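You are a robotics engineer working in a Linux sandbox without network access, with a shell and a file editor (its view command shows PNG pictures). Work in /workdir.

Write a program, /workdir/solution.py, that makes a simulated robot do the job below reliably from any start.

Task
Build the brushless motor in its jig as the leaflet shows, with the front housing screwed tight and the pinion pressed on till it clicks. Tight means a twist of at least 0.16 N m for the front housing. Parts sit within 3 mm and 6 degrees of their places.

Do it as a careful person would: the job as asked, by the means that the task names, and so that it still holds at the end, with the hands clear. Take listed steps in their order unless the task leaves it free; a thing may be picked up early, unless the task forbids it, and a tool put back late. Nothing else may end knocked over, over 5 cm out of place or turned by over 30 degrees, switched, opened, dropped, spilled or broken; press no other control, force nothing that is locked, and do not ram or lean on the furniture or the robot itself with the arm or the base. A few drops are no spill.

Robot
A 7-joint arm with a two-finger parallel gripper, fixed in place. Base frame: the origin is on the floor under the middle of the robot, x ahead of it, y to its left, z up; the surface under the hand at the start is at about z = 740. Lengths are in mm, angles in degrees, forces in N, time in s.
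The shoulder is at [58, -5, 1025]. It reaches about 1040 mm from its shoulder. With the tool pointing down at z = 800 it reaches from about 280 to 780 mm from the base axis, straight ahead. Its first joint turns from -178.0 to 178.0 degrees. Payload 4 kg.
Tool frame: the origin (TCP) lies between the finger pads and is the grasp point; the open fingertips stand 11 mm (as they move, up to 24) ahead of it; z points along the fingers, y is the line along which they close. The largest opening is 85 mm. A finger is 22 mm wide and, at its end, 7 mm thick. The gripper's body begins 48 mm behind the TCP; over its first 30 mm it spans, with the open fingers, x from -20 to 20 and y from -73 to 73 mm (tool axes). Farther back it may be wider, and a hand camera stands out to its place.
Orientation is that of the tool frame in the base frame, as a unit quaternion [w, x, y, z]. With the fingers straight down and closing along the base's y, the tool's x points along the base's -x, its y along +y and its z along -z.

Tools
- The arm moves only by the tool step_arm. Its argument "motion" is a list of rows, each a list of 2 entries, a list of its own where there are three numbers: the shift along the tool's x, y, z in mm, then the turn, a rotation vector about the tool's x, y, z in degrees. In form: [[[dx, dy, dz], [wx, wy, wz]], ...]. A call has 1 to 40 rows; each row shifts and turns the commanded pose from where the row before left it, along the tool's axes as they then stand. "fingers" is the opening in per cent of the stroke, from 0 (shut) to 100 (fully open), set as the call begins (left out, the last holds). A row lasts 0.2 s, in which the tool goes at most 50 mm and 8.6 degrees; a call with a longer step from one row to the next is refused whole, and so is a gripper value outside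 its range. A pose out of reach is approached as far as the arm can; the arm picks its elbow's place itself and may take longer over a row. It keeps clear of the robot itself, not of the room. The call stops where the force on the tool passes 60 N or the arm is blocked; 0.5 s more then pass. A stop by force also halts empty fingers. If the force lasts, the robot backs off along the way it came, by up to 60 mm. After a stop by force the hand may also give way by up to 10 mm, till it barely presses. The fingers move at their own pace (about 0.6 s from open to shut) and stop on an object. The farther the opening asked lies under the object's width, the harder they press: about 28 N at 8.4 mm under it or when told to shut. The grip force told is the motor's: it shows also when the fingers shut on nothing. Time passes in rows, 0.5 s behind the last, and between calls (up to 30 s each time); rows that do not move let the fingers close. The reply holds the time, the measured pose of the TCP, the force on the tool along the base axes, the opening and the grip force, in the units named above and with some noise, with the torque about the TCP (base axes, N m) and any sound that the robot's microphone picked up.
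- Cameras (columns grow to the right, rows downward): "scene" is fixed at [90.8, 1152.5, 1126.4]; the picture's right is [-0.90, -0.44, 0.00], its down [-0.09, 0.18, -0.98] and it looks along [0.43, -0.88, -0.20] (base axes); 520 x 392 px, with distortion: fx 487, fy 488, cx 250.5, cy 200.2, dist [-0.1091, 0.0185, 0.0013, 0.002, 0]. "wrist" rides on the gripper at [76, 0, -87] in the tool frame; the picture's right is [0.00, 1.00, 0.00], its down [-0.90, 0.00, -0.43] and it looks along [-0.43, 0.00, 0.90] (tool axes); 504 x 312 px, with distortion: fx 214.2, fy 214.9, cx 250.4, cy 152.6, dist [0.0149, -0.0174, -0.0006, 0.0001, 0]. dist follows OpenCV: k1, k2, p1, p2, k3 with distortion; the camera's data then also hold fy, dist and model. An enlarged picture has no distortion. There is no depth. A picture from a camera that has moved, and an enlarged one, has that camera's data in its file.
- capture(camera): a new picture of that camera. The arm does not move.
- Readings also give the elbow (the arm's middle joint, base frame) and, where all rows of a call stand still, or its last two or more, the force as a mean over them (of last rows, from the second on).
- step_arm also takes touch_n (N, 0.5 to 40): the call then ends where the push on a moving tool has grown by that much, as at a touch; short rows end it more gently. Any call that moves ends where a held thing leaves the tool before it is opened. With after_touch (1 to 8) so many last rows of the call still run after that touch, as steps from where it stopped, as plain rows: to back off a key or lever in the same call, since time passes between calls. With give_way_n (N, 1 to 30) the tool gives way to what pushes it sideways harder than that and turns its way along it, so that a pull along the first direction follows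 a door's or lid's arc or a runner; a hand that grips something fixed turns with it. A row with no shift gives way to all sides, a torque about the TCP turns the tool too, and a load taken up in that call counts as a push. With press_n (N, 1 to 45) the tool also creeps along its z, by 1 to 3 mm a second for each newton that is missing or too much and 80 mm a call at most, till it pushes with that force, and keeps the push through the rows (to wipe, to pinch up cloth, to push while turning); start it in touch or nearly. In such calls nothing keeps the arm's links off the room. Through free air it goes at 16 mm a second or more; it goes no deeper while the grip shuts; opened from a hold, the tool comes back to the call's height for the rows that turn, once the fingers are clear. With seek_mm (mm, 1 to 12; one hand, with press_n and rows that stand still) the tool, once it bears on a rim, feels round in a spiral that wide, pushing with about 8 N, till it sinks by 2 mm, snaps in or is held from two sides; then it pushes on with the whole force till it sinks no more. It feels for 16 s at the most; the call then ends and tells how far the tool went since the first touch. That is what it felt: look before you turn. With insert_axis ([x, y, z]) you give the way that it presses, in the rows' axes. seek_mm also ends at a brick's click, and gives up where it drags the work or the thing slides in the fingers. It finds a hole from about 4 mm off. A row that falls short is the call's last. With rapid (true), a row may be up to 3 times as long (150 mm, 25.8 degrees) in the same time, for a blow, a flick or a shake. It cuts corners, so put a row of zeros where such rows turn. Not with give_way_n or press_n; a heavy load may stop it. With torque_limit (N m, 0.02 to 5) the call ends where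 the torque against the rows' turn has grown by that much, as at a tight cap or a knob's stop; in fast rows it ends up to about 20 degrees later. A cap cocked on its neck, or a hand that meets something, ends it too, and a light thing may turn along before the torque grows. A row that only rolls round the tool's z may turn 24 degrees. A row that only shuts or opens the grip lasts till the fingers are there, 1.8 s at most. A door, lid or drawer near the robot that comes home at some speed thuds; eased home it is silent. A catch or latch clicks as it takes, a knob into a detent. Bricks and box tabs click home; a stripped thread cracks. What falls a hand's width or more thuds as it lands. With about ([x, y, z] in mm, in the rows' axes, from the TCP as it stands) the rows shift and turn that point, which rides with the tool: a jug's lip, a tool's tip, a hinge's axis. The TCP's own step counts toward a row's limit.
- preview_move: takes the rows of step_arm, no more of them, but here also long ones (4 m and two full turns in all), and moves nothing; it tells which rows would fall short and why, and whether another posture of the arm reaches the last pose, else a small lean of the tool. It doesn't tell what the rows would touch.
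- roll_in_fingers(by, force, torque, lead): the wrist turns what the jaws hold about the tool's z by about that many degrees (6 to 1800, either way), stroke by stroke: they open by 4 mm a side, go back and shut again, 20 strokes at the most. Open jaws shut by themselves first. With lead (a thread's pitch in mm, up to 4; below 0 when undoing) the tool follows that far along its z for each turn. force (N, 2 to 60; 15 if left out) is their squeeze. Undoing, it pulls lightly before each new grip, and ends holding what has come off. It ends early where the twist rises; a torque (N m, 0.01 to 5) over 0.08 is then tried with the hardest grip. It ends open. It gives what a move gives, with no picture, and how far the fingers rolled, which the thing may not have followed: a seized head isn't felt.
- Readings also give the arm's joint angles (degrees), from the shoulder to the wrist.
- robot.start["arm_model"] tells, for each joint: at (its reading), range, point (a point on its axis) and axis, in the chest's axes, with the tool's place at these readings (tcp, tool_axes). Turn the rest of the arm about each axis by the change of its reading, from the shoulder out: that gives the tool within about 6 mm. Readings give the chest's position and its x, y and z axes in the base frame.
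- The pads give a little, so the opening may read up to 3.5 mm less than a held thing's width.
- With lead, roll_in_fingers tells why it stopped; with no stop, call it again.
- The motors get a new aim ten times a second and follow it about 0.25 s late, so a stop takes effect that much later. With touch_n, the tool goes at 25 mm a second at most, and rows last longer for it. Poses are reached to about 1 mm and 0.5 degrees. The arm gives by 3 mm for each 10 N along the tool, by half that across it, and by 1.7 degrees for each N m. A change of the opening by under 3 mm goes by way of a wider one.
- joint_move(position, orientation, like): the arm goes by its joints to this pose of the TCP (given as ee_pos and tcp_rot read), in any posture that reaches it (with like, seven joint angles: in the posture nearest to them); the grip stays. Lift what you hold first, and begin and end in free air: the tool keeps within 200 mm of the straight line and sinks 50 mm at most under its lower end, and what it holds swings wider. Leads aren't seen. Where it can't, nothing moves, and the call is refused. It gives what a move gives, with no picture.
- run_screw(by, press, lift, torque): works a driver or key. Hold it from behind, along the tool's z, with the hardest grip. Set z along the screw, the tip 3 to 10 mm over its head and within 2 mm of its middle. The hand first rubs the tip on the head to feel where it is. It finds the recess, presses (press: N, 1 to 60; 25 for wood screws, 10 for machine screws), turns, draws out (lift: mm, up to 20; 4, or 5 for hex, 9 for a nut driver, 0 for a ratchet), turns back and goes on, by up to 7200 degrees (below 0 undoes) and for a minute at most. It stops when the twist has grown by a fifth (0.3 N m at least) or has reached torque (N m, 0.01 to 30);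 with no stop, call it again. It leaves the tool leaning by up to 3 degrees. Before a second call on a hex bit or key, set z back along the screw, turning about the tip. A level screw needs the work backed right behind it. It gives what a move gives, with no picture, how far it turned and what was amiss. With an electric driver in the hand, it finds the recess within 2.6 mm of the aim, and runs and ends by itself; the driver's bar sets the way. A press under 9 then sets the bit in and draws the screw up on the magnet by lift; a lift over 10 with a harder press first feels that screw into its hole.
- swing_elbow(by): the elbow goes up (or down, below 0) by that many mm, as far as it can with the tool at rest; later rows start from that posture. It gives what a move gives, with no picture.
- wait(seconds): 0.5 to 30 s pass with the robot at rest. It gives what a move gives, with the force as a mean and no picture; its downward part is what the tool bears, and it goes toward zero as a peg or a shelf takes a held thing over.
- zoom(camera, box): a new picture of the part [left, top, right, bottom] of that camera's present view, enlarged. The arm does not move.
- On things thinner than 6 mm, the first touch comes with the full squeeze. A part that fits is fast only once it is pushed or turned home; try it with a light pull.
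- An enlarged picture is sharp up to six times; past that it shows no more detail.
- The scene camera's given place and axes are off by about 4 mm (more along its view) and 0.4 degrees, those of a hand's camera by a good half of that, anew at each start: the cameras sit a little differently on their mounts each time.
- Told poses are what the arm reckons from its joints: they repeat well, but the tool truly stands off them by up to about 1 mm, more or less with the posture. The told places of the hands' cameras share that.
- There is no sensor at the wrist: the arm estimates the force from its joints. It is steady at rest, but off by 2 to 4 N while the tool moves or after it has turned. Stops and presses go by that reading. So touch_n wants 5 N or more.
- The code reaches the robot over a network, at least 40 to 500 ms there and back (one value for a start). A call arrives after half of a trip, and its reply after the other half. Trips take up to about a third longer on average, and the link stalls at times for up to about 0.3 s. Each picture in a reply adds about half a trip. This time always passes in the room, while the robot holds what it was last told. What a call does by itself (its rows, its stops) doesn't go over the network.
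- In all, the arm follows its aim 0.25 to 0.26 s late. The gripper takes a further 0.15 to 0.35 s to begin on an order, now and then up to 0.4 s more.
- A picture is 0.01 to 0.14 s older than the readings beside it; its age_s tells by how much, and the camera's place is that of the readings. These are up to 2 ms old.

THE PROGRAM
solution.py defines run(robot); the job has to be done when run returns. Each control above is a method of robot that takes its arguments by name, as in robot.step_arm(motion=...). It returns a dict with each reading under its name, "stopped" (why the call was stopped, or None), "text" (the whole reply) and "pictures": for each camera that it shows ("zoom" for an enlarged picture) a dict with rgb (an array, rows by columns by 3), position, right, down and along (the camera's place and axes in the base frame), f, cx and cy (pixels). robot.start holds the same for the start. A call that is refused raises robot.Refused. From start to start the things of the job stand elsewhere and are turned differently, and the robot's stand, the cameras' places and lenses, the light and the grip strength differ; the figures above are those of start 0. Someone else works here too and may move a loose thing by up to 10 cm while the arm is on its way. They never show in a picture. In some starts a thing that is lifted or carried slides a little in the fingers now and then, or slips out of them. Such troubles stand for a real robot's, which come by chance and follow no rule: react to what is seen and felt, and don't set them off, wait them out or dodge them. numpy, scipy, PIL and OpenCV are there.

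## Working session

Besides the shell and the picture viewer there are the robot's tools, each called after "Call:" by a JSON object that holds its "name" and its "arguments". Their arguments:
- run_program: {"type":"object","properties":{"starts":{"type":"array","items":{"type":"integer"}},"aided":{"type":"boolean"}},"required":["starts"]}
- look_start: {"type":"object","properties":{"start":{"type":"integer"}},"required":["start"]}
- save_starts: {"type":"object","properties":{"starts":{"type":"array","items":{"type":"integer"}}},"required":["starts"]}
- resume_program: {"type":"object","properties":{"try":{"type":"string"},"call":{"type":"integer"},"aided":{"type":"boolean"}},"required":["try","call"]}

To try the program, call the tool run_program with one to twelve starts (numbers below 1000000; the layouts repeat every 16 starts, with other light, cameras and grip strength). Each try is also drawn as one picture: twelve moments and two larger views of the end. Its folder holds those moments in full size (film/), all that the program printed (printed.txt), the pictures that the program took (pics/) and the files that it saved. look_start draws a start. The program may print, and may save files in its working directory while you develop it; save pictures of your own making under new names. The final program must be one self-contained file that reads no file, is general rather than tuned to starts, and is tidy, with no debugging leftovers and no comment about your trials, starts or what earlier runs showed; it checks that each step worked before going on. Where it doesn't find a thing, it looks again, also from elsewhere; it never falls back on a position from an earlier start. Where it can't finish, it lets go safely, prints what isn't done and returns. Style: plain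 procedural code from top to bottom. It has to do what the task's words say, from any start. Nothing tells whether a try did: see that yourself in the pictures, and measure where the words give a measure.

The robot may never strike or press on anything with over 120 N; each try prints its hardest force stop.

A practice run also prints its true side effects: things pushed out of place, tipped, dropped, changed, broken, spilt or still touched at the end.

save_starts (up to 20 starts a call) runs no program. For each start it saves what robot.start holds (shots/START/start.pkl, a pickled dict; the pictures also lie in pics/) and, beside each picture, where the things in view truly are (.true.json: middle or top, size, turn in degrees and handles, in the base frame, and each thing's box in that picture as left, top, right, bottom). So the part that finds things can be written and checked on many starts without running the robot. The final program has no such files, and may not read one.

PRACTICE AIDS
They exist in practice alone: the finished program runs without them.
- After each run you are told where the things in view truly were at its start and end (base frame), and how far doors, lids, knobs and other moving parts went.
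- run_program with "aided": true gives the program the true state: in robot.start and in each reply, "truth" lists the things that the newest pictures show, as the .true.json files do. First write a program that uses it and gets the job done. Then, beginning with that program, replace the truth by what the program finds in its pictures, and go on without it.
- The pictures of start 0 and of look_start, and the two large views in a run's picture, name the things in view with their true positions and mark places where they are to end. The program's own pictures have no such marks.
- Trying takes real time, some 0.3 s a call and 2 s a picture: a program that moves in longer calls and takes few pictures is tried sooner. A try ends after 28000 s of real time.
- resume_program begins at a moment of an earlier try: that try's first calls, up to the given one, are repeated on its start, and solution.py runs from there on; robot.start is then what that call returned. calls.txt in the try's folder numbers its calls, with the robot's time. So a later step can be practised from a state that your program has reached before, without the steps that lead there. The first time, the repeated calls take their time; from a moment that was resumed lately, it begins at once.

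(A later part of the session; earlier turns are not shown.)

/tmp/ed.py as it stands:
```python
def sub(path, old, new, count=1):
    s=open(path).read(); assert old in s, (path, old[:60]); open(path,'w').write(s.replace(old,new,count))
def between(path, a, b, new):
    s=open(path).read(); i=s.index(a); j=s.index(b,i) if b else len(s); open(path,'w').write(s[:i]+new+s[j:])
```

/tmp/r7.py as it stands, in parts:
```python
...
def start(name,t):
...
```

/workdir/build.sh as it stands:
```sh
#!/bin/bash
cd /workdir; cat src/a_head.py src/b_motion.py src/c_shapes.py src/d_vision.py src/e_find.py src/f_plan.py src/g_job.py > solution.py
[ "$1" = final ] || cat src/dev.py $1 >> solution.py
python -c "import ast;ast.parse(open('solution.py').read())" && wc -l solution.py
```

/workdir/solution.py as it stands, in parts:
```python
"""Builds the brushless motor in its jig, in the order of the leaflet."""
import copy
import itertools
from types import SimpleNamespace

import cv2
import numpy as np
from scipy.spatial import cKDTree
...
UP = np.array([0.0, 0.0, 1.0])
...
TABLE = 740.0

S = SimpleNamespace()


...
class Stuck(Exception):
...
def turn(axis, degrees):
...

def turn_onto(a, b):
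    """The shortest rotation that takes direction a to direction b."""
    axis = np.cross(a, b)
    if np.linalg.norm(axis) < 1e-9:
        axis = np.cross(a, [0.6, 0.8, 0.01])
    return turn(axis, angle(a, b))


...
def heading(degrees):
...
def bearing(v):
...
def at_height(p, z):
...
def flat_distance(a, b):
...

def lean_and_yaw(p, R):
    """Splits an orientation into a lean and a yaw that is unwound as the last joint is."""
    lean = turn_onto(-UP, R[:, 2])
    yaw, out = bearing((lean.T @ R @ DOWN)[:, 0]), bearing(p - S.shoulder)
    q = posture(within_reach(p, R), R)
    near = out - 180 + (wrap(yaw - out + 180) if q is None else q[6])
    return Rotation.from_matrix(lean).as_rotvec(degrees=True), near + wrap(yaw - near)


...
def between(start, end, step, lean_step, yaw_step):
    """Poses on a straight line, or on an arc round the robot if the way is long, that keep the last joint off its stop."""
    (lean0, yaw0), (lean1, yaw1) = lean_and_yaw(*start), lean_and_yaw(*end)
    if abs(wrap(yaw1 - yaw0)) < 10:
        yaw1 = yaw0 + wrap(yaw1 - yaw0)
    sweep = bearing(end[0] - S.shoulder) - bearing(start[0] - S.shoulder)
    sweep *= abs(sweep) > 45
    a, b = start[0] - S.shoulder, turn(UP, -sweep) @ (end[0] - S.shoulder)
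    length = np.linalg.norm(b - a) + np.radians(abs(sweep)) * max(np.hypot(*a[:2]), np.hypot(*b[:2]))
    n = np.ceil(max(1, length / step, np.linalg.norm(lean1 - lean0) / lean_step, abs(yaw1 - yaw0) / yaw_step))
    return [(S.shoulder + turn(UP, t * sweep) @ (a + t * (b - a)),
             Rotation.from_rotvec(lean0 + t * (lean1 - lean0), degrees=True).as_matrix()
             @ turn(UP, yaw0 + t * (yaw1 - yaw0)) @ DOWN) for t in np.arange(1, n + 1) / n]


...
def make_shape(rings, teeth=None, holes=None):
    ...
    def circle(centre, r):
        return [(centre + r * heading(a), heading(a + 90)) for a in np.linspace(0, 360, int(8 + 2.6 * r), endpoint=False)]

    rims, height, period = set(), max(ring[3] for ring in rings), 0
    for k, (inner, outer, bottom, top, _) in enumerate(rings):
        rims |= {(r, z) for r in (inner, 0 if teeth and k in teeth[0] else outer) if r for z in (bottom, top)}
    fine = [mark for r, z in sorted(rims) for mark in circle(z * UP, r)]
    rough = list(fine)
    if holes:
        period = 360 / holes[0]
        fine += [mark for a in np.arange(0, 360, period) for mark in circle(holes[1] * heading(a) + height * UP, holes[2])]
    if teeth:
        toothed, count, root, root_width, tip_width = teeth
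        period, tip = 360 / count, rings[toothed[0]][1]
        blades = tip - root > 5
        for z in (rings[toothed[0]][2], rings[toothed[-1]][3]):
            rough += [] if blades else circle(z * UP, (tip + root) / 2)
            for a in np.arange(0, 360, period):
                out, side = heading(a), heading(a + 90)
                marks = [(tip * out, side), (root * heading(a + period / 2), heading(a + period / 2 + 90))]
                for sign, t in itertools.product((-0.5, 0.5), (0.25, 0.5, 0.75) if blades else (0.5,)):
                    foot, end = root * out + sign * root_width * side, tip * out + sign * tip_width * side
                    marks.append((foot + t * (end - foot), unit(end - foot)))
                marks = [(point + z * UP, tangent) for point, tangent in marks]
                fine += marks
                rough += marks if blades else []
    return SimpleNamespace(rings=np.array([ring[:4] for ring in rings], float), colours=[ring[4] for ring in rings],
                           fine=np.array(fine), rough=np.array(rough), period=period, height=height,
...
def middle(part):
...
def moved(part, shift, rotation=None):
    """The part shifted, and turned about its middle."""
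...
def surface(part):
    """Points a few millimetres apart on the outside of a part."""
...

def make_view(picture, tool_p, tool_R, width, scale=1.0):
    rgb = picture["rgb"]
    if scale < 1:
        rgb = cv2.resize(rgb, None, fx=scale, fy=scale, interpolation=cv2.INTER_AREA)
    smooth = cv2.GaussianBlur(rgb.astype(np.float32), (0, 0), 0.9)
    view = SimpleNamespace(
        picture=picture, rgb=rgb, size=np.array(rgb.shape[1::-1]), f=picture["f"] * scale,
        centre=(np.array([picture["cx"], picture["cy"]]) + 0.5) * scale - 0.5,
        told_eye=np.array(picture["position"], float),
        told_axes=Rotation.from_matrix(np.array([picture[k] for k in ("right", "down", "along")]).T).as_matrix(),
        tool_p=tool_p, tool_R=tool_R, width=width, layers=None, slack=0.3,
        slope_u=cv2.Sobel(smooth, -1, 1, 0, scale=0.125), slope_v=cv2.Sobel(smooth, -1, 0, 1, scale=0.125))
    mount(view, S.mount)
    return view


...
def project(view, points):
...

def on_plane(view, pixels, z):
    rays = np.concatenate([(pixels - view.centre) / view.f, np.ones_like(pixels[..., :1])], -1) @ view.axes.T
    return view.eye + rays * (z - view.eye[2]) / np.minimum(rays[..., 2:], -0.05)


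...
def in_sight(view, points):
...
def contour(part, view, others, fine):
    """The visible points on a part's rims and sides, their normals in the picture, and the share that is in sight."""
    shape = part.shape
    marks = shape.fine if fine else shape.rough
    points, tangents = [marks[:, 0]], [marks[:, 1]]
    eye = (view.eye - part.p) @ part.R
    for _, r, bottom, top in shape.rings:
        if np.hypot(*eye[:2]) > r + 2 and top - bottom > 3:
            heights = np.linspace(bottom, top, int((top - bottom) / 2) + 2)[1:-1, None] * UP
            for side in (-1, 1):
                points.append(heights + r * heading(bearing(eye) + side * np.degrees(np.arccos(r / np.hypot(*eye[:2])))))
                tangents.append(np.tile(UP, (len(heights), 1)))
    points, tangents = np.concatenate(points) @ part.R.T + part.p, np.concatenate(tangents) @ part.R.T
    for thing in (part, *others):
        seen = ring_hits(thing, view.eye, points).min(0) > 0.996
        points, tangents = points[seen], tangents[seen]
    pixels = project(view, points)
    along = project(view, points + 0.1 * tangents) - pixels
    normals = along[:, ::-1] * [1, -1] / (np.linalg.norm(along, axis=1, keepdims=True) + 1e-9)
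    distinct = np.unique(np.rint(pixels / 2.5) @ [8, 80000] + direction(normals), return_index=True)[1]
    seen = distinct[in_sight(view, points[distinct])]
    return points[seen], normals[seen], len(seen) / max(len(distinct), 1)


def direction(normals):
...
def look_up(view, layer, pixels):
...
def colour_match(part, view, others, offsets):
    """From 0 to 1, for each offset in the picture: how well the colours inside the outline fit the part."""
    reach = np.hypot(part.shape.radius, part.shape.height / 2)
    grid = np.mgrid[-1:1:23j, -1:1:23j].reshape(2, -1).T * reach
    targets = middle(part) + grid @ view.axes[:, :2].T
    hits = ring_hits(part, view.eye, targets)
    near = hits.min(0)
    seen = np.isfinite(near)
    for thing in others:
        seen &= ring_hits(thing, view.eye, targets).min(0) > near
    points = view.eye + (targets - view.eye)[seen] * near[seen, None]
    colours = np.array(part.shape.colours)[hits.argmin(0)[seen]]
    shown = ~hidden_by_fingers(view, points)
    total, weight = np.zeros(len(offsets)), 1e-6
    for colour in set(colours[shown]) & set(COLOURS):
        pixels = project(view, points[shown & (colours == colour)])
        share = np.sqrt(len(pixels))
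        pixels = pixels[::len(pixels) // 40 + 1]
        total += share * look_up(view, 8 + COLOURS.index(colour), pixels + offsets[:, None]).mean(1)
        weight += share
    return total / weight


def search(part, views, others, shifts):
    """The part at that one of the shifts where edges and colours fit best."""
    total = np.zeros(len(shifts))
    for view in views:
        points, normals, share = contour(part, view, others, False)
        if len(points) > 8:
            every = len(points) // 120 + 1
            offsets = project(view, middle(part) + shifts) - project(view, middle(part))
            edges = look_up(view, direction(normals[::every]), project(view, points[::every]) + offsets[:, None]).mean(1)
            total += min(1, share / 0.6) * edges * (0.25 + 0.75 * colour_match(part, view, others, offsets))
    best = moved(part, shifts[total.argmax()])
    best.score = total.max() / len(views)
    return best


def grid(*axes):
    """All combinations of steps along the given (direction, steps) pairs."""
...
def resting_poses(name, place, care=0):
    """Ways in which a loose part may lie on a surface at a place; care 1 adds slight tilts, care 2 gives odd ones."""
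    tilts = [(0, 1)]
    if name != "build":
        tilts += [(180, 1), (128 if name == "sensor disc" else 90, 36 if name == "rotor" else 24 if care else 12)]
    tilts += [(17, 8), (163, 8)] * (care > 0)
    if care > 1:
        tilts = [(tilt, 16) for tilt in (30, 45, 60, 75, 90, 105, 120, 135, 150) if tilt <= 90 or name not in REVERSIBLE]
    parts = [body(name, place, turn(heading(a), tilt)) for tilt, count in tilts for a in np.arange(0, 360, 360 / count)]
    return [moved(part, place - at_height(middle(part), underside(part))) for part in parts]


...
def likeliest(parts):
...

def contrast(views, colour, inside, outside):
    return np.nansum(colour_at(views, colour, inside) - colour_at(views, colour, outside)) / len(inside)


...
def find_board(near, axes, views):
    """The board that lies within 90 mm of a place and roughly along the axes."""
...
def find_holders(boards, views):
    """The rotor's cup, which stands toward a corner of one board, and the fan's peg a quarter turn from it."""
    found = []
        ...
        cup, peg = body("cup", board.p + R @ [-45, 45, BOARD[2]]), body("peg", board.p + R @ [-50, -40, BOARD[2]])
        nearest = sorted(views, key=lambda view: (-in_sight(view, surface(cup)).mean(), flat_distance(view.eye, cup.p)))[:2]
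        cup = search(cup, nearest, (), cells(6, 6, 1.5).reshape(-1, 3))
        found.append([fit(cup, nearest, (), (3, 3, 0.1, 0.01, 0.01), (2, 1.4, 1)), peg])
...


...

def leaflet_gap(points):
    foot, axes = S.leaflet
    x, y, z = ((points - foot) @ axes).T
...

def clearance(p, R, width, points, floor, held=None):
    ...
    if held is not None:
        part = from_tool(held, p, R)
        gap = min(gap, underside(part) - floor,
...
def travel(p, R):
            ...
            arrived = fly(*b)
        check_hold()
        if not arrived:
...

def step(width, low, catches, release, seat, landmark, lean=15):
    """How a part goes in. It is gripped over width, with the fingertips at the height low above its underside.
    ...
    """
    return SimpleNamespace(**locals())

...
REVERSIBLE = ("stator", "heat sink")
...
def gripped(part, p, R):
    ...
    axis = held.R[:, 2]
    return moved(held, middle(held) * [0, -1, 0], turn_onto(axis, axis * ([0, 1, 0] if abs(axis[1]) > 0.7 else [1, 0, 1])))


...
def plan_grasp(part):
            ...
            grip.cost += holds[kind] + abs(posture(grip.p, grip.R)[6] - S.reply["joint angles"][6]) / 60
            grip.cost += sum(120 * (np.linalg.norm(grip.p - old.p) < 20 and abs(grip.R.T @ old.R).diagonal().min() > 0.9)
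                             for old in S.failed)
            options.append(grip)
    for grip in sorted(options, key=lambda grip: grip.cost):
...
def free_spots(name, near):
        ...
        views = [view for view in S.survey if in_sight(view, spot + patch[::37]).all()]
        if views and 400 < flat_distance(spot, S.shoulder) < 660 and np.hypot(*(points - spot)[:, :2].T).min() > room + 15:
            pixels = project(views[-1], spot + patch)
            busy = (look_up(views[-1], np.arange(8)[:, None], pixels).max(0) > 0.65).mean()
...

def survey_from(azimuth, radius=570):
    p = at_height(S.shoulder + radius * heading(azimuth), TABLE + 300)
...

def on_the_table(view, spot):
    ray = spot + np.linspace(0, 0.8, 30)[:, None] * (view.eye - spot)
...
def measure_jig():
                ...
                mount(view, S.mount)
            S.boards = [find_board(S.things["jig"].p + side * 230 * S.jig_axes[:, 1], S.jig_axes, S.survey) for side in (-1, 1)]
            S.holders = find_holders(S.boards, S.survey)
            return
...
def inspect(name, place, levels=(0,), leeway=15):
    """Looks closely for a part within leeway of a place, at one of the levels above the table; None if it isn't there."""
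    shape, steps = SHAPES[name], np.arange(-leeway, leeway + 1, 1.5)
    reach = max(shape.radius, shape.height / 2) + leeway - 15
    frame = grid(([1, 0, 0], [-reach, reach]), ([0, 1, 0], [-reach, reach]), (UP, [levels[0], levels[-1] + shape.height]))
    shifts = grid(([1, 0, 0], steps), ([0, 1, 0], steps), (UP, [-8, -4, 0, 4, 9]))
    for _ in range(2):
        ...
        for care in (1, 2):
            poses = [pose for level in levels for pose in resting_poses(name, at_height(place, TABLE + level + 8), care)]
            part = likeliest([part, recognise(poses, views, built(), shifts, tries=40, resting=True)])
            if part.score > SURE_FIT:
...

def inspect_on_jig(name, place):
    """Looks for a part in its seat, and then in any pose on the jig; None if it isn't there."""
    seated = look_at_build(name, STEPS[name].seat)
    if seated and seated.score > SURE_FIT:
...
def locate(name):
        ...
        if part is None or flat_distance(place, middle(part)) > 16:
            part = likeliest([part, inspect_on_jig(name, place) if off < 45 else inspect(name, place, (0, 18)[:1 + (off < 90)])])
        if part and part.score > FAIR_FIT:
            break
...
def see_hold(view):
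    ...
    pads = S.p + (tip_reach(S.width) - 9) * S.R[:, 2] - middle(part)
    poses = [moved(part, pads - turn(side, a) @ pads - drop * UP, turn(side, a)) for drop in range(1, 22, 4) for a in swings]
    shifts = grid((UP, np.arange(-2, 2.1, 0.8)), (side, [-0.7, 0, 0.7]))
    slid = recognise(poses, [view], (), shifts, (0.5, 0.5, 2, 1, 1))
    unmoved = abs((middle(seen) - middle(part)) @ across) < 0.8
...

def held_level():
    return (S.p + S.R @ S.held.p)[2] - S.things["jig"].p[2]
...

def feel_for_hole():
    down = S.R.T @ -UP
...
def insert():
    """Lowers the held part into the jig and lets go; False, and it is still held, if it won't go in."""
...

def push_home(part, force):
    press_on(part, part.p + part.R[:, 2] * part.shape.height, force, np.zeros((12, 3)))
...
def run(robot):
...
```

```bash
cd /workdir && cat > /tmp/e2.py <<'EOF'
import sys,re; sys.path.insert(0,'/tmp')
from ed import *
def cut(path, name):
    s=open(path).read(); m=re.search(r'^def %s\(.*?\n\n\n'%name, s, re.S|re.M); assert m,(path,name)
    open(path,'w').write(s[:m.start()]+s[m.end():]); return m.group(0)
def before(path, name, text): sub(path, 'def %s('%name, text+'def %s('%name)
def doc(path, name, text):
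    s=open(path).read(); m=re.search(r'^def %s\(.*?\):\n'%name, s, re.S|re.M); assert m,(path,name)
    open(path,'w').write(s[:m.end()]+'    """%s"""\n'%text+s[m.end():])
A,B,C,D,E,F,G=['src/'+n+'.py' for n in 'a_head b_motion c_shapes d_vision e_find f_plan g_job'.split()]

sub(A,'"""Builds the brushless motor in its jig, in the order of the leaflet."""','''"""Builds the brushless motor in its jig, in the order of the leaflet.

The hand's camera finds the jig and the parts by fitting their outlines to the edges in its pictures. Each part is
then looked at closely, gripped, seen together with the build, lowered in by touch and measured in its seat.
A part that lies wrong is stood up first; one that has moved or fallen is looked for again.
Lengths are in mm, angles in degrees; p is a place and R a rotation matrix in the base frame.
"""''')
sub(B,'''S = SimpleNamespace()
''','''# What the robot knows at the moment; run() fills it in.
S = SimpleNamespace()
''')
before(B,'turn_onto',cut(B,'angle'))
before(B,'lean_and_yaw',cut(B,'within_reach'))
sub(B,'"""Poses on a straight line, or on an arc round the robot if the way is long, that keep the last joint off its stop."""',
      '"""Poses on a straight line, or on an arc round the robot if the way is long; the last joint keeps off its stop."""')
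sub(C,'''        return [(centre + r * heading(a), heading(a + 90)) for a in np.linspace(0, 360, int(8 + 2.6 * r), endpoint=False)]
''','''        angles = np.linspace(0, 360, int(8 + 2.6 * r), endpoint=False)
        return [(centre + r * heading(a), heading(a + 90)) for a in angles]
''')
sub(C,'''        fine += [mark for a in np.arange(0, 360, period) for mark in circle(holes[1] * heading(a) + height * UP, holes[2])]
''','''        for a in np.arange(0, 360, period):
            fine += circle(holes[1] * heading(a) + height * UP, holes[2])
''')
s=open(C).read(); open(C,'w').write(s.rstrip('\n')+'\n\n\n')
sub(D,'''            for side in (-1, 1):
                points.append(heights + r * heading(bearing(eye) + side * np.degrees(np.arccos(r / np.hypot(*eye[:2])))))
''','''            grazing = np.degrees(np.arccos(r / np.hypot(*eye[:2])))
            for side in (-1, 1):
                points.append(heights + r * heading(bearing(eye) + side * grazing))
''')
before(D,'make_view',cut(D,'mount'))
before(D,'contour',cut(D,'direction'))
doc(D,'make_view','A picture with its camera, its slopes of colour and the state of the hand.')
doc(D,'on_plane','Where the rays through the pixels meet the level z.')
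doc(D,'direction','Which of eight directions each normal has.')
doc(D,'misfit','How far the contour is from the edges that it was paired with.')
sub(E,'''    grid = np.mgrid[-1:1:23j, -1:1:23j].reshape(2, -1).T * reach
    targets = middle(part) + grid @ view.axes[:, :2].T
''','''    square = np.mgrid[-1:1:23j, -1:1:23j].reshape(2, -1).T * reach
    targets = middle(part) + square @ view.axes[:, :2].T
''')
sub(E,'''            edges = look_up(view, direction(normals[::every]), project(view, points[::every]) + offsets[:, None]).mean(1)
''','''            pixels = project(view, points[::every]) + offsets[:, None]
            edges = look_up(view, direction(normals[::every]), pixels).mean(1)
''')
sub(E,'''[(tilt, 16) for tilt in (30, 45, 60, 75, 90, 105, 120, 135, 150) if tilt <= 90 or name not in REVERSIBLE]''',
      '''[(tilt, 16) for tilt in range(30, 151, 15) if tilt <= 90 or name not in REVERSIBLE]''')
sub(E,'''        nearest = sorted(views, key=lambda view: (-in_sight(view, surface(cup)).mean(), flat_distance(view.eye, cup.p)))[:2]
''','''        points = surface(cup)
        nearest = sorted(views, key=lambda view: (-in_sight(view, points).mean(), flat_distance(view.eye, cup.p)))[:2]
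''')
doc(E,'look_up','The values, from 0 to 1, of a layer at the pixels; 0 outside the picture.')
doc(E,'built','The jig and the parts that are home in it.')
doc(E,'contrast','How much more of a colour there is at the inside points than at the outside ones.')
sub(F,'''    return moved(held, middle(held) * [0, -1, 0], turn_onto(axis, axis * ([0, 1, 0] if abs(axis[1]) > 0.7 else [1, 0, 1])))
''','''    squared = axis * ([0, 1, 0] if abs(axis[1]) > 0.7 else [1, 0, 1])
    return moved(held, middle(held) * [0, -1, 0], turn_onto(axis, squared))
''')
sub(F,'''            grip.cost += sum(120 * (np.linalg.norm(grip.p - old.p) < 20 and abs(grip.R.T @ old.R).diagonal().min() > 0.9)
                             for old in S.failed)
''','''            grip.cost += 120 * sum(np.linalg.norm(grip.p - old.p) < 20 and abs(grip.R.T @ old.R).diagonal().min() > 0.9
                                   for old in S.failed)
''')
sub(F,'''        if views and 400 < flat_distance(spot, S.shoulder) < 660 and np.hypot(*(points - spot)[:, :2].T).min() > room + 15:
''','''        gap = np.hypot(*(points - spot)[:, :2].T).min()
        if views and 400 < flat_distance(spot, S.shoulder) < 660 and gap > room + 15:
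''')
t=cut(F,'to_tool')+cut(F,'from_tool'); before(F,'leaflet_gap',t)
before(F,'travel',cut(F,'check_hold'))
doc(F,'to_tool',"A part as it lies in the frame of the tool at p, R.")
doc(F,'leaflet_gap','How far the points are in front of, beside or above the leaning leaflet.')
doc(F,'lean_of',"The angle from the fingers to a held part's axis; below 0 on the side where the camera sees more of it.")
sub(F,'def step(width, low, catches, release, seat, landmark, lean=15):','def fitting(width, low, catches, release, seat, landmark, lean=15):')
sub(F,'return SimpleNamespace(**locals())','''return SimpleNamespace(width=width, low=low, catches=catches, release=release, seat=seat, landmark=landmark,
                           lean=lean)''')
s=open(F).read(); s=re.sub(r'": step\(', '": fitting(', s); open(F,'w').write(s.rstrip('\n')+'\n\n\n')
sub(G,'''            S.boards = [find_board(S.things["jig"].p + side * 230 * S.jig_axes[:, 1], S.jig_axes, S.survey) for side in (-1, 1)]
''','''            beside = 230 * S.jig_axes[:, 1]
            S.boards = [find_board(S.things["jig"].p + side * beside, S.jig_axes, S.survey) for side in (-1, 1)]
''')
sub(G,'"""Looks closely for a part within leeway of a place, at one of the levels above the table; None if it isn\'t there."""',
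      '"""Looks closely for a part within leeway of a place, at the levels above the table; None if it isn\'t there."""')
sub(G,'''    frame = grid(([1, 0, 0], [-reach, reach]), ([0, 1, 0], [-reach, reach]), (UP, [levels[0], levels[-1] + shape.height]))
''','''    sides = [-reach, reach]
    frame = grid(([1, 0, 0], sides), ([0, 1, 0], sides), (UP, [levels[0], levels[-1] + shape.height]))
''')
sub(G,'''            poses = [pose for level in levels for pose in resting_poses(name, at_height(place, TABLE + level + 8), care)]
''','''            poses = [pose for z in levels for pose in resting_poses(name, at_height(place, TABLE + z + 8), care)]
''')
sub(G,'''            part = likeliest([part, inspect_on_jig(name, place) if off < 45 else inspect(name, place, (0, 18)[:1 + (off < 90)])])
''','''            seen = inspect_on_jig(name, place) if off < 45 else inspect(name, place, (0, 18) if off < 90 else (0,))
            part = likeliest([part, seen])
''')
sub(G,'''    poses = [moved(part, pads - turn(side, a) @ pads - drop * UP, turn(side, a)) for drop in range(1, 22, 4) for a in swings]
''','''    poses = [moved(part, pads - turn(side, a) @ pads - drop * UP, turn(side, a))
             for drop in range(1, 22, 4) for a in swings]
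''')
before(G,'inspect_on_jig',cut(G,'look_at_build'))
doc(G,'survey_from','A wide picture of the table from high above, at a bearing from the shoulder.')
doc(G,'on_the_table','Whether a spot that a view shows is within reach, and not on the fingers or the leaflet.')
doc(G,'held_level',"The height of the held part's underside above the foot of the jig.")
doc(G,'feel_for_hole','Feels round with the held part, pressing lightly, till it sinks in.')
doc(G,'push_home','Presses a part that stands in the jig straight down.')
for p in (B,D,E):
    s=open(p).read(); open(p,'w').write(s.rstrip('\n')+'\n\n\n')
EOF
python /tmp/e2.py && ./build.sh final && awk 'length > 120 {print FILENAME": "FNR": "length": "$0}' src/[a-g]_*.py; grep -n -B3 -A1 "^# -----" solution.py | head -80; head -30 solution.py; grep -c "Refused" runs/0[12]*/dev.txt | grep -v ":0"
```

```text
1731 solution.py
32-    """The job can't be carried on."""
33-
34-
35:# ---------------------------------------------------------------- geometry
36-
--
74-    return float(np.hypot(a[0] - b[0], a[1] - b[1]))
75-
76-
77:# ---------------------------------------------------------------- the arm
78-
--
200-    note(S.robot.step_arm(motion=[STILL] * 3, fingers=float(np.clip(width / 0.85, 0, 100))), free=True)
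201-
202-
203:# ---------------------------------------------------------------- shapes
204-
--
334-    return ((enter < leave) & (enter > 0) & (enter < 0.995)).any(0)
335-
336-
337:# ---------------------------------------------------------------- pictures
338-
--
525-    return jig
526-
527-
528:# ---------------------------------------------------------------- finding things in pictures
529-
--
771-                for a in np.arange(-10, 11, 2.0)), key=fits)
772-
773-
774:# ---------------------------------------------------------------- keeping clear
775-
--
876-            raise Again("the hand was stopped on its way")
877-
878-
879:# ---------------------------------------------------------------- planning a grasp
880-
--
1098-    return [spots[k] for k in np.argsort(costs) if angle(tints[k], np.median(tints, 0)) < 5]
1099-
1100-
1101:# ---------------------------------------------------------------- looking
1102-
--
1365-    return seen
1366-
1367-
1368:# ---------------------------------------------------------------- handling
1369-
--
1538-    return False
1539-
1540-
1541:# ---------------------------------------------------------------- the steps in the jig
1542-
"""Builds the brushless motor in its jig, in the order of the leaflet.

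The hand's camera finds the jig and the parts by fitting their outlines to the edges in its pictures. Each part is
then looked at closely, gripped, seen together with the build, lowered in by touch and measured in its seat.
A part that lies wrong is stood up first; one that has moved or fallen is looked for again.
Lengths are in mm, angles in degrees; p is a place and R a rotation matrix in the base frame.
"""
import copy
import itertools
from types import SimpleNamespace

import cv2
import numpy as np
from scipy.spatial import cKDTree
from scipy.spatial.transform import Rotation

UP = np.array([0.0, 0.0, 1.0])
DOWN = np.diag([-1.0, 1.0, -1.0])
STILL = [[0, 0, 0], [0, 0, 0]]
UPPER_ARM, FOREARM, HAND = 420.8, 314.4, 309.5
TABLE = 740.0

# What the robot knows at the moment; run() fills it in.
S = SimpleNamespace()


    """A step went wrong in a way that a new look and a new try may mend."""
```

Call:
{"name": "run_program", "arguments": {"starts": [251,253,254,255,256,257,258,259,260,261,262,266]}}

```text
start 251: the program ran to its end; ended at 1049 s after 544 calls; force stops 0; side effects: none; picture: runs/029_start251/film.png
truly, at the start (base frame, mm): sensor disc middle [601.0, 220.0, 756.0], turned 113.0 degrees; stator middle [743.0, 38.0, 762.0], turned 22.0 degrees; rotor middle [541.0, -287.0, 777.0], turned 103.0 degrees; cooling fan middle [595.0, -230.0, 761.0], turned -90.0 degrees; heat sink middle [621.0, 142.0, 761.0], turned -70.0 degrees; front housing middle [699.0, -133.0, 776.0], turned -154.0 degrees; brass pinion middle [680.0, -238.0, 756.0], turned -90.0 degrees; motor jig middle [645.0, 20.0, 765.0], turned -90.0 degrees; rotor board middle [645.0, -190.0, 751.0], turned -90.0 degrees; stator board middle [645.0, 230.0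, 744.0], turned -90.0 degrees
truly, at the end (base frame, mm): heat sink middle [645.0, 21.0, 790.0], turned -82.0 degrees; front housing middle [645.0, 20.0, 812.0], turned -141.0 degrees; brass pinion middle [645.0, 21.0, 852.0], turned -66.0 degrees; motor jig middle [645.0, 20.0, 765.0], turned -90.0 degrees; rotor board middle [645.0, -190.0, 751.0], turned -90.0 degrees; stator board middle [645.0, 230.0, 744.0], turned -90.0 degrees; motor leaflet middle [914.0, -10.0, 873.0], turned -90.0 degrees
the sensor disc is in place
the stator slipped out of the fingers; looking again
the stator slipped out of the fingers; looking again
the stator slipped out of the fingers; looking again
the stator is in place
the rotor is in place
the cooling fan is in place
the front housing is in place
the heat sink is in place
the pinion is in place

start 253: the program ran to its end; ended at 737 s after 368 calls; force stops 0; side effects: none; picture: runs/029_start253/film.png
truly, at the start (base frame, mm): sensor disc middle [505.0, -562.0, 748.0], turned -70.0 degrees; stator middle [408.0, -256.0, 762.0], turned 117.0 degrees; rotor middle [153.0, -527.0, 777.0], turned -100.0 degrees; cooling fan middle [203.0, -650.0, 761.0], turned -131.0 degrees; heat sink middle [638.0, -403.0, 761.0], turned -175.0 degrees; front housing middle [332.0, -618.0, 776.0], turned -6.0 degrees; brass pinion middle [234.0, -715.0, 756.0], turned -90.0 degrees
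truly, at the end (base frame, mm): heat sink middle [435.0, -478.0, 790.0], turned 152.0 degrees; front housing middle [435.0, -477.0, 812.0], turned 7.0 degrees; brass pinion middle [435.0, -477.0, 852.0], turned -65.0 degrees; motor jig middle [435.0, -477.0, 765.0], turned -135.0 degrees; stator board middle [586.0, -330.0, 744.0], turned -134.0 degrees; rotor board middle [267.0, -653.0, 751.0], turned -131.0 degrees; motor leaflet middle [611.0, -675.0, 873.0], turned -135.0 degrees
the sensor disc is in place
the stator is in place
the rotor is in place
the cooling fan is in place
the front housing is in place
the heat sink slipped out of the fingers; looking again
the heat sink is in place
the pinion is in place

start 254: the program ran to its end; ended at 656 s after 405 calls; force stops 0; side effects: none; picture: runs/029_start254/film.png
truly, at the start (base frame, mm): sensor disc middle [608.0, 423.0, 748.0], turned -152.0 degrees; stator middle [559.0, 77.0, 762.0], turned 144.0 degrees; rotor middle [595.0, -59.0, 785.0], turned 146.0 degrees; cooling fan middle [634.0, -134.0, 761.0], turned -88.0 degrees; heat sink middle [547.0, 296.0, 753.0], turned -94.0 degrees; front housing middle [703.0, -25.0, 776.0], turned -44.0 degrees; brass pinion middle [703.0, -157.0, 756.0], turned -20.0 degrees
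truly, at the end (base frame, mm): heat sink middle [695.0, 120.0, 790.0], turned -110.0 degrees; front housing middle [695.0, 120.0, 812.0], turned -31.0 degrees; brass pinion middle [695.0, 120.0, 852.0], turned 4.0 degrees; motor jig middle [695.0, 120.0, 765.0], turned -90.0 degrees; rotor board middle [683.0, -92.0, 751.0], turned -88.0 degrees; stator board middle [730.0, 316.0, 744.0], turned -83.0 degrees; motor leaflet middle [961.0, 184.0, 873.0], turned -93.0 degrees
the sensor disc is in place
the stator is in place
the rotor is in place
the cooling fan is in place
the front housing is in place
the heat sink is no longer where it was; looking again
the heat sink is in place
the pinion is in place

start 255: the program ran to its end; ended at 639 s after 358 calls; force stops 0; side effects: none; picture: runs/029_start255/film.png
truly, at the start (base frame, mm): sensor disc middle [708.0, 233.0, 756.0], turned 91.0 degrees; stator middle [545.0, 69.0, 762.0], turned -173.0 degrees; rotor middle [608.0, -154.0, 785.0], turned 39.0 degrees; cooling fan middle [589.0, -279.0, 761.0], turned -90.0 degrees; heat sink middle [491.0, 215.0, 753.0], turned -138.0 degrees; front housing middle [672.0, -155.0, 776.0], turned -179.0 degrees; brass pinion middle [670.0, -306.0, 756.0], turned -23.0 degrees; stator board middle [661.0, 197.0, 744.0], turned -95.0 degrees; motor jig middle [645.0, -30.0, 765.0], turned -90.0 degrees
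truly, at the end (base frame, mm): heat sink middle [645.0, -30.0, 790.0], turned -169.0 degrees; front housing middle [645.0, -30.0, 812.0], turned -168.0 degrees; brass pinion middle [645.0, -30.0, 852.0], turned 1.0 degrees; motor jig middle [645.0, -30.0, 765.0], turned -90.0 degrees; rotor board middle [639.0, -239.0, 751.0], turned -90.0 degrees; stator board middle [661.0, 197.0, 744.0], turned -95.0 degrees; motor leaflet middle [902.0, -30.0, 873.0], turned -91.0 degrees
the sensor disc is in place
the stator is in place
the rotor is in place
the cooling fan is in place
the front housing is in place
the heat sink is in place
the pinion is in place

start 256: the program ran to its end; ended at 693 s after 355 calls; force stops 0; side effects: none; picture: runs/029_start256/film.png
truly, at the start (base frame, mm): sensor disc middle [802.0, 23.0, 748.0], turned 167.0 degrees; stator middle [608.0, 102.0, 762.0], turned 4.0 degrees; rotor middle [545.0, 179.0, 777.0], turned 105.0 degrees; cooling fan middle [626.0, -149.0, 761.0], turned -100.0 degrees; heat sink middle [610.0, 384.0, 761.0], turned 49.0 degrees; front housing middle [712.0, -103.0, 776.0], turned -96.0 degrees; brass pinion middle [699.0, -171.0, 756.0], turned -74.0 degrees; motor jig middle [695.0, 120.0, 765.0], turned -90.0 degrees
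truly, at the end (base frame, mm): heat sink middle [696.0, 120.0, 790.0], turned 24.0 degrees; front housing middle [695.0, 120.0, 812.0], turned -77.0 degrees; brass pinion middle [696.0, 120.0, 852.0], turned -48.0 degrees; motor jig middle [695.0, 120.0, 765.0], turned -90.0 degrees; rotor board middle [682.0, -118.0, 751.0], turned -100.0 degrees; stator board middle [695.0, 330.0, 744.0], turned -90.0 degrees; motor leaflet middle [953.0, 146.0, 873.0], turned -85.0 degrees
the sensor disc is in place
the stator is in place
the rotor is in place
the cooling fan is in place
the front housing is in place
the heat sink is in place
the pinion is in place

start 257: the program ran to its end; ended at 636 s after 336 calls; force stops 0; side effects: none; picture: runs/029_start257/film.png
truly, at the start (base frame, mm): sensor disc middle [580.0, 360.0, 756.0], turned 16.0 degrees; stator middle [453.0, 334.0, 762.0], turned -130.0 degrees; rotor middle [499.0, 197.0, 777.0], turned -117.0 degrees; cooling fan middle [523.0, -55.0, 761.0], turned -90.0 degrees; heat sink middle [665.0, 396.0, 761.0], turned 78.0 degrees; front housing middle [606.0, 6.0, 776.0], turned -4.0 degrees; brass pinion middle [608.0, -63.0, 756.0], turned -90.0 degrees; motor jig middle [595.0, 170.0, 765.0], turned -90.0 degrees; stator board middle [595.0, 380.0, 744.0], turned -90.0 degrees; rotor board middle [573.0, -15.0, 751.0], turned -90.0 degrees
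truly, at the end (base frame, mm): heat sink middle [595.0, 170.0, 790.0], turned 61.0 degrees; front housing middle [595.0, 170.0, 812.0], turned 14.0 degrees; brass pinion middle [595.0, 171.0, 852.0], turned -66.0 degrees; motor jig middle [595.0, 170.0, 765.0], turned -90.0 degrees; rotor board middle [573.0, -15.0, 751.0], turned -90.0 degrees; stator board middle [595.0, 380.0, 744.0], turned -90.0 degrees; motor leaflet middle [847.0, 153.0, 873.0], turned -95.0 degrees
the sensor disc is in place
the stator is in place
the rotor is in place
the cooling fan is in place
the front housing is in place
the heat sink is in place
the pinion is in place

start 258: the program ran to its end; ended at 646 s after 377 calls; force stops 0; side effects: none; picture: runs/029_start258/film.png
truly, at the start (base frame, mm): sensor disc middle [748.0, 183.0, 748.0], turned -156.0 degrees; stator middle [708.0, 536.0, 762.0], turned 18.0 degrees; rotor middle [504.0, -23.0, 777.0], turned -143.0 degrees; cooling fan middle [595.0, -80.0, 761.0], turned -90.0 degrees; heat sink middle [634.0, 421.0, 761.0], turned -131.0 degrees; front housing middle [682.0, 40.0, 776.0], turned 165.0 degrees; brass pinion middle [677.0, -58.0, 756.0], turned 41.0 degrees; rotor board middle [645.0, -40.0, 751.0], turned -90.0 degrees; motor jig middle [645.0, 170.0, 765.0], turned -90.0 degrees
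truly, at the end (base frame, mm): heat sink middle [645.0, 170.0, 790.0], turned -152.0 degrees; front housing middle [645.0, 170.0, 812.0], turned 178.0 degrees; brass pinion middle [645.0, 170.0, 852.0], turned 63.0 degrees; motor jig middle [645.0, 170.0, 765.0], turned -90.0 degrees; rotor board middle [645.0, -40.0, 751.0], turned -90.0 degrees; stator board middle [645.0, 380.0, 744.0], turned -90.0 degrees; motor leaflet middle [915.0, 142.0, 873.0], turned -88.0 degrees
the sensor disc is in place
the stator is in place
the rotor is in place
the cooling fan is in place
the front housing is in place
the heat sink is in place
the pinion is in place

start 259: the program ran to its end; ended at 647 s after 383 calls; force stops 0; side effects: none; picture: runs/029_start259/film.png
truly, at the start (base frame, mm): sensor disc middle [633.0, 367.0, 756.0], turned -112.0 degrees; stator middle [431.0, 241.0, 762.0], turned 73.0 degrees; rotor middle [444.0, -139.0, 750.0], turned 99.0 degrees; cooling fan middle [552.0, -217.0, 761.0], turned -79.0 degrees; heat sink middle [554.0, 237.0, 761.0], turned -73.0 degrees; front housing middle [628.0, -126.0, 776.0], turned -79.0 degrees; brass pinion middle [619.0, -187.0, 756.0], turned 161.0 degrees; motor jig middle [595.0, 70.0, 765.0], turned -90.0 degrees; stator board middle [595.0, 280.0, 744.0], turned -90.0 degrees
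truly, at the end (base frame, mm): heat sink middle [595.0, 70.0, 790.0], turned -92.0 degrees; front housing middle [595.0, 70.0, 812.0], turned -59.0 degrees; brass pinion middle [595.0, 70.0, 852.0], turned -172.0 degrees; motor jig middle [595.0, 70.0, 765.0], turned -90.0 degrees; rotor board middle [593.0, -168.0, 751.0], turned -79.0 degrees; stator board middle [595.0, 280.0, 744.0], turned -90.0 degrees; motor leaflet middle [850.0, 72.0, 873.0], turned -88.0 degrees
the sensor disc is in place
the stator is in place
the rotor is in place
the cooling fan is in place
the front housing is in place
the heat sink is in place
the pinion is in place

start 260: the program ran to its end; ended at 736 s after 378 calls; force stops 0; side effects: none; picture: runs/029_start260/film.png
truly, at the start (base frame, mm): sensor disc middle [700.0, 244.0, 748.0], turned 40.0 degrees; stator middle [686.0, 464.0, 770.0], turned -103.0 degrees; rotor middle [453.0, 360.0, 777.0], turned 95.0 degrees; cooling fan middle [547.0, -53.0, 761.0], turned -87.0 degrees; heat sink middle [347.0, 376.0, 753.0], turned 59.0 degrees; front housing middle [637.0, 43.0, 776.0], turned -106.0 degrees; brass pinion middle [632.0, -56.0, 756.0], turned -87.0 degrees
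truly, at the end (base frame, mm): heat sink middle [595.0, 220.0, 790.0], turned 30.0 degrees; front housing middle [595.0, 220.0, 812.0], turned -86.0 degrees; brass pinion middle [595.0, 220.0, 852.0], turned -66.0 degrees; motor jig middle [595.0, 220.0, 765.0], turned -90.0 degrees; rotor board middle [594.0, -10.0, 751.0], turned -87.0 degrees; stator board middle [612.0, 437.0, 744.0], turned -88.0 degrees; motor leaflet middle [858.0, 237.0, 873.0], turned -89.0 degrees
the sensor disc is in place
the stator is in place
the rotor is in place
the cooling fan is in place
the front housing is in place
the heat sink is in place
the pinion slipped out of the fingers; looking again
the pinion is in place

start 261: the program ran to its end; ended at 624 s after 375 calls; force stops 0; side effects: none; picture: runs/029_start261/film.png
truly, at the start (base frame, mm): sensor disc middle [704.0, 176.0, 756.0], turned 4.0 degrees; stator middle [622.0, 169.0, 770.0], turned 49.0 degrees; rotor middle [666.0, -398.0, 777.0], turned 32.0 degrees; cooling fan middle [545.0, -330.0, 761.0], turned -90.0 degrees; heat sink middle [716.0, -13.0, 753.0], turned 174.0 degrees; front housing middle [637.0, -255.0, 776.0], turned -90.0 degrees; brass pinion middle [639.0, -319.0, 756.0], turned -151.0 degrees; rotor board middle [595.0, -290.0, 751.0], turned -90.0 degrees
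truly, at the end (base frame, mm): heat sink middle [595.0, -80.0, 790.0], turned 167.0 degrees; front housing middle [595.0, -80.0, 812.0], turned -75.0 degrees; brass pinion middle [595.0, -80.0, 852.0], turned -137.0 degrees; motor jig middle [595.0, -80.0, 765.0], turned -90.0 degrees; stator board middle [627.0, 129.0, 744.0], turned -87.0 degrees; rotor board middle [595.0, -290.0, 751.0], turned -90.0 degrees; motor leaflet middle [863.0, -84.0, 873.0], turned -90.0 degrees
the sensor disc is in place
the stator is in place
the rotor is in place
the cooling fan is in place
the front housing is in place
the heat sink is in place
the pinion is no longer where it was; looking again
the pinion is in place

start 262: the program ran to its end; ended at 613 s after 351 calls; force stops 0; side effects: none; picture: runs/029_start262/film.png
truly, at the start (base frame, mm): sensor disc middle [695.0, 254.0, 753.0], turned 177.0 degrees; stator middle [512.0, 303.0, 770.0], turned 57.0 degrees; rotor middle [703.0, -20.0, 777.0], turned 101.0 degrees; cooling fan middle [533.0, -123.0, 761.0], turned -82.0 degrees; heat sink middle [444.0, 447.0, 753.0], turned 51.0 degrees; front housing middle [613.0, -35.0, 776.0], turned -82.0 degrees; brass pinion middle [615.0, -86.0, 756.0], turned 81.0 degrees; stator board middle [595.0, 330.0, 744.0], turned -90.0 degrees; motor jig middle [595.0, 120.0, 765.0], turned -90.0 degrees
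truly, at the end (base frame, mm): heat sink middle [595.0, 120.0, 790.0], turned 20.0 degrees; front housing middle [595.0, 120.0, 812.0], turned -66.0 degrees; brass pinion middle [595.0, 121.0, 852.0], turned 102.0 degrees; motor jig middle [595.0, 120.0, 765.0], turned -90.0 degrees; rotor board middle [577.0, -76.0, 751.0], turned -82.0 degrees; stator board middle [595.0, 330.0, 744.0], turned -90.0 degrees; motor leaflet middle [848.0, 205.0, 873.0], turned -88.0 degrees
the sensor disc is in place
the stator is in place
the rotor is in place
the cooling fan is in place
the front housing is in place
the heat sink is in place
the pinion is in place

start 266: the program ran to its end; ended at 815 s after 440 calls; force stops 0; side effects: none; picture: runs/029_start266/film.png
truly, at the start (base frame, mm): sensor disc middle [704.0, 350.0, 753.0], turned -13.0 degrees; stator middle [491.0, 471.0, 762.0], turned 87.0 degrees; rotor middle [730.0, -93.0, 777.0], turned -1.0 degrees; cooling fan middle [543.0, -126.0, 761.0], turned -87.0 degrees; heat sink middle [415.0, 203.0, 753.0], turned -169.0 degrees; front housing middle [632.0, 51.0, 763.0], turned 176.0 degrees; brass pinion middle [628.0, -130.0, 756.0], turned -87.0 degrees; motor jig middle [595.0, 170.0, 765.0], turned -90.0 degrees; stator board middle [599.0, 361.0, 744.0], turned -80.0 degrees; motor leaflet middle [851.0, 180.0, 873.0], turned -93.0 degrees
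truly, at the end (base frame, mm): heat sink middle [595.0, 170.0, 790.0], turned -168.0 degrees; front housing middle [595.0, 170.0, 812.0], turned -87.0 degrees; brass pinion middle [595.0, 171.0, 852.0], turned -57.0 degrees; motor jig middle [595.0, 170.0, 765.0], turned -90.0 degrees; rotor board middle [591.0, -84.0, 751.0], turned -87.0 degrees; stator board middle [599.0, 361.0, 744.0], turned -80.0 degrees; motor leaflet middle [851.0, 180.0, 873.0], turned -93.0 degrees
the sensor disc is in place
the stator is in place
the rotor is in place
the cooling fan is in place
the front housing slipped out of the fingers; looking again
the front housing is in place
the heat sink slipped out of the fingers; looking again
the heat sink is in place
the pinion is in place
```

```bash
cd /workdir && cp solution.py /tmp/solution_029.py && cp -r src /tmp/src_029 && head -5 runs/029_start251/calls.txt && grep -n "roll_in\|torque" runs/029_start251/calls.txt | cut -c1-300; grep -c snap runs/029_*/calls.txt; ls runs/029_start251/ runs/029_start251/film; ls runs/029_start251/pics | tail -5
```

```text
1 5.3 s joint_move
2 13.0 s joint_move
3 13.3 s zoom
4 15.3 s joint_move
5 17.5 s joint_move
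440:440 862.4 s roll_in_fingers
441:441 889.2 s roll_in_fingers
runs/029_start251/calls.txt:0
runs/029_start253/calls.txt:0
runs/029_start254/calls.txt:0
runs/029_start255/calls.txt:0
runs/029_start256/calls.txt:0
runs/029_start257/calls.txt:0
runs/029_start258/calls.txt:0
runs/029_start259/calls.txt:0
runs/029_start260/calls.txt:0
runs/029_start261/calls.txt:0
runs/029_start262/calls.txt:0
runs/029_start266/calls.txt:0
runs/029_start251/:
calls.txt
film
film.png
pics
printed.txt
solution.py

runs/029_start251/film:
00_0s.png
01_24s.png
02_84s.png
03_117s.png
04_150s.png
05_230s.png
06_299s.png
07_433s.png
08_536s.png
09_661s.png
10_956s.png
11_1049s.png
581_zoom.png
590_zoom.json
590_zoom.png
592_zoom.json
592_zoom.png
```

View /workdir/runs/029_start251/film.png

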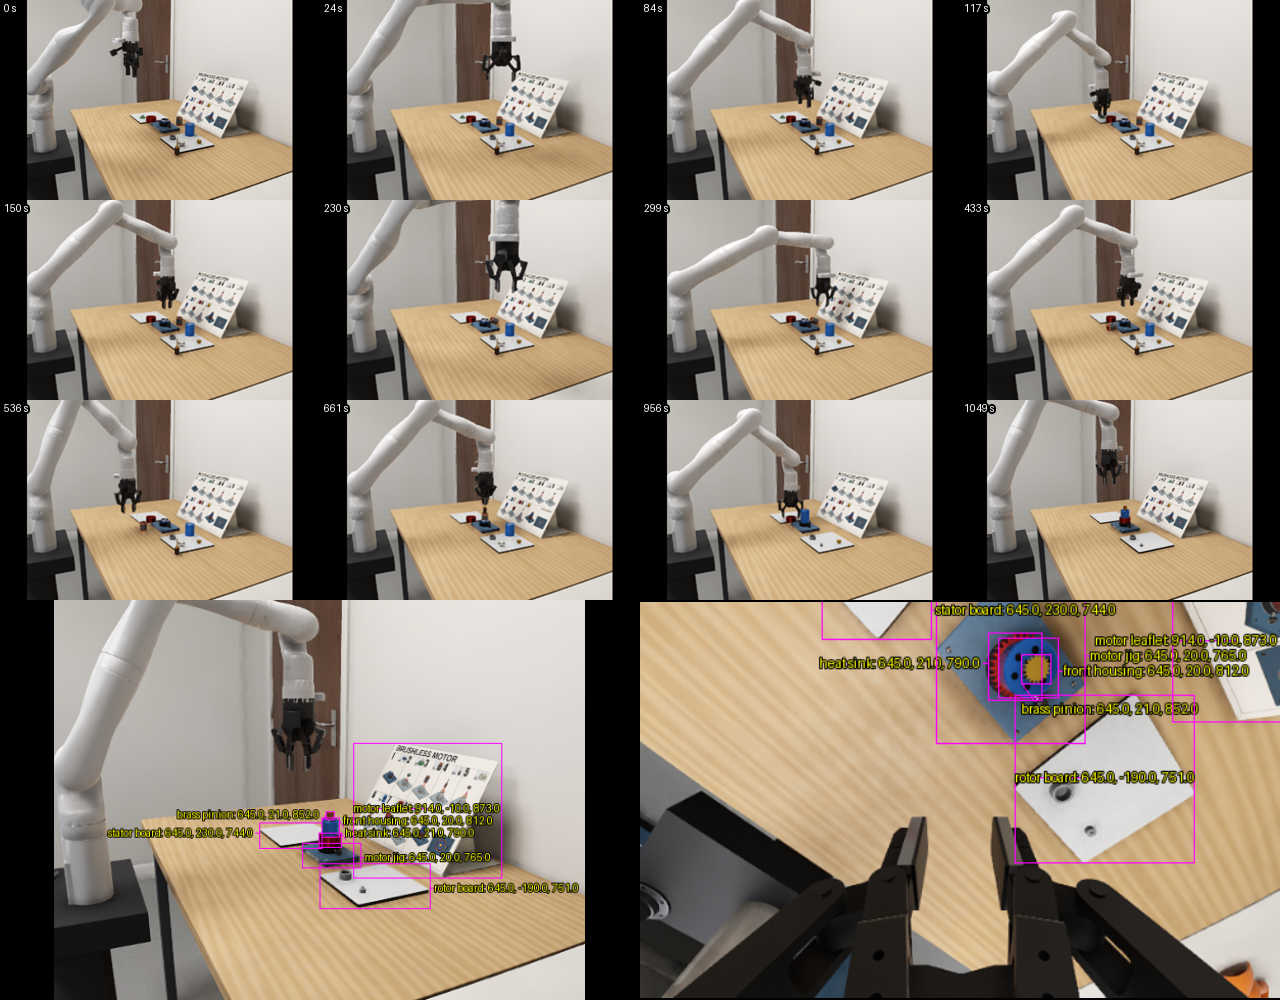

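```bash
cd /workdir && for d in runs/01[6-9]* runs/02[0-8]*; do if grep -q "the pinion is in place" $d/printed.txt; then echo "$d snap=$(grep -c 'heard: snap' $d/dev.txt) rollstop=$(grep -c 'rose to the torque' $d/dev.txt) twiststop=$(grep -c 'torque grew' $d/dev.txt) twists=$(grep -c torque_limit $d/dev.txt) Mz=$(grep torque_limit $d/dev.txt | grep -v 'torque grew' | grep -o 'Mz [-0-9.]*' | cut -c4- | tr '\n' ' ')"; fi; done | awk '{print}' | cut -c6- | column -c 200; grep -h roll_in runs/01[6-9]*/dev.txt runs/02*/dev.txt | grep -o "stopped.*" | sort | uniq -c
```

```text
     54 stopped: the twist at the wrist rose to the torque asked forbash: column: command not found
```

```bash
cd /workdir && for d in runs/01[6-9]* runs/02[0-8]*; do if grep -q "the pinion is in place" $d/printed.txt; then echo "snap=$(grep -c 'heard: snap' $d/dev.txt) rollstop=$(grep -c 'rose to the torque' $d/dev.txt) twiststop=$(grep -c 'torque grew' $d/dev.txt) twists=$(grep -c torque_limit $d/dev.txt) Mz=$(grep torque_limit $d/dev.txt | grep -v 'torque grew' | grep -o 'Mz [-0-9.]*' | cut -c4- | tr '\n' ' ') ${d#runs/}"; fi; done | sort
```

```text
snap=1 rollstop=1 twiststop=0 twists=1 Mz=-0.02  023_start225
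snap=1 rollstop=1 twiststop=0 twists=1 Mz=0.22  023_start223
snap=1 rollstop=1 twiststop=0 twists=1 Mz=0.35  016_start13
snap=1 rollstop=1 twiststop=0 twists=1 Mz=0.44  019_start218
snap=1 rollstop=1 twiststop=0 twists=1 Mz=0.53  019_start217
snap=1 rollstop=1 twiststop=0 twists=2 Mz=0.11 0.3  023_start231
snap=1 rollstop=1 twiststop=0 twists=2 Mz=0.13 0.04  018_start203
snap=1 rollstop=1 twiststop=0 twists=2 Mz=0.17 0.2  019_start221
snap=1 rollstop=1 twiststop=0 twists=2 Mz=0.18 0.35  018_start200
snap=1 rollstop=1 twiststop=0 twists=2 Mz=0.28 0.31  023_start232
snap=1 rollstop=1 twiststop=0 twists=2 Mz=0.38 0.11  018_start208
snap=1 rollstop=1 twiststop=0 twists=2 Mz=0.5 0.14  016_start11
snap=1 rollstop=1 twiststop=0 twists=2 Mz=0.56 0.39  028_start241
snap=1 rollstop=1 twiststop=1 twists=1 Mz= 018_start201
snap=1 rollstop=1 twiststop=1 twists=1 Mz= 018_start209
snap=1 rollstop=1 twiststop=1 twists=1 Mz= 023_start230
snap=1 rollstop=1 twiststop=1 twists=2 Mz=0.03  028_start240
snap=1 rollstop=1 twiststop=1 twists=2 Mz=0.15  019_start212
snap=1 rollstop=1 twiststop=1 twists=2 Mz=0.15  023_start233
snap=1 rollstop=1 twiststop=1 twists=2 Mz=0.23  028_start244
snap=1 rollstop=1 twiststop=1 twists=2 Mz=0.27  016_start29
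snap=1 rollstop=1 twiststop=1 twists=2 Mz=0.59  028_start246
snap=1 rollstop=1 twiststop=2 twists=2 Mz= 016_start14
snap=1 rollstop=1 twiststop=2 twists=2 Mz= 016_start19
snap=1 rollstop=1 twiststop=2 twists=2 Mz= 016_start26
snap=1 rollstop=1 twiststop=2 twists=2 Mz= 016_start3
snap=1 rollstop=1 twiststop=2 twists=2 Mz= 016_start8
snap=1 rollstop=1 twiststop=2 twists=2 Mz= 017_start4
snap=1 rollstop=1 twiststop=2 twists=2 Mz= 018_start202
snap=1 rollstop=1 twiststop=2 twists=2 Mz= 018_start206
snap=1 rollstop=1 twiststop=2 twists=2 Mz= 018_start207
snap=1 rollstop=1 twiststop=2 twists=2 Mz= 018_start210
snap=1 rollstop=1 twiststop=2 twists=2 Mz= 018_start211
snap=1 rollstop=1 twiststop=2 twists=2 Mz= 019_start213
snap=1 rollstop=1 twiststop=2 twists=2 Mz= 019_start216
snap=1 rollstop=1 twiststop=2 twists=2 Mz= 019_start219
snap=1 rollstop=1 twiststop=2 twists=2 Mz= 023_start222
snap=1 rollstop=1 twiststop=2 twists=2 Mz= 023_start224
snap=1 rollstop=1 twiststop=2 twists=2 Mz= 023_start226
snap=1 rollstop=1 twiststop=2 twists=2 Mz= 028_start242
snap=1 rollstop=1 twiststop=2 twists=2 Mz= 028_start243
snap=1 rollstop=1 twiststop=2 twists=2 Mz= 028_start245
snap=1 rollstop=1 twiststop=2 twists=2 Mz= 028_start247
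snap=1 rollstop=1 twiststop=2 twists=2 Mz= 028_start248
snap=1 rollstop=1 twiststop=2 twists=2 Mz= 028_start249
snap=1 rollstop=1 twiststop=2 twists=2 Mz= 028_start250
snap=1 rollstop=1 twiststop=2 twists=2 Mz= 028_start252
```

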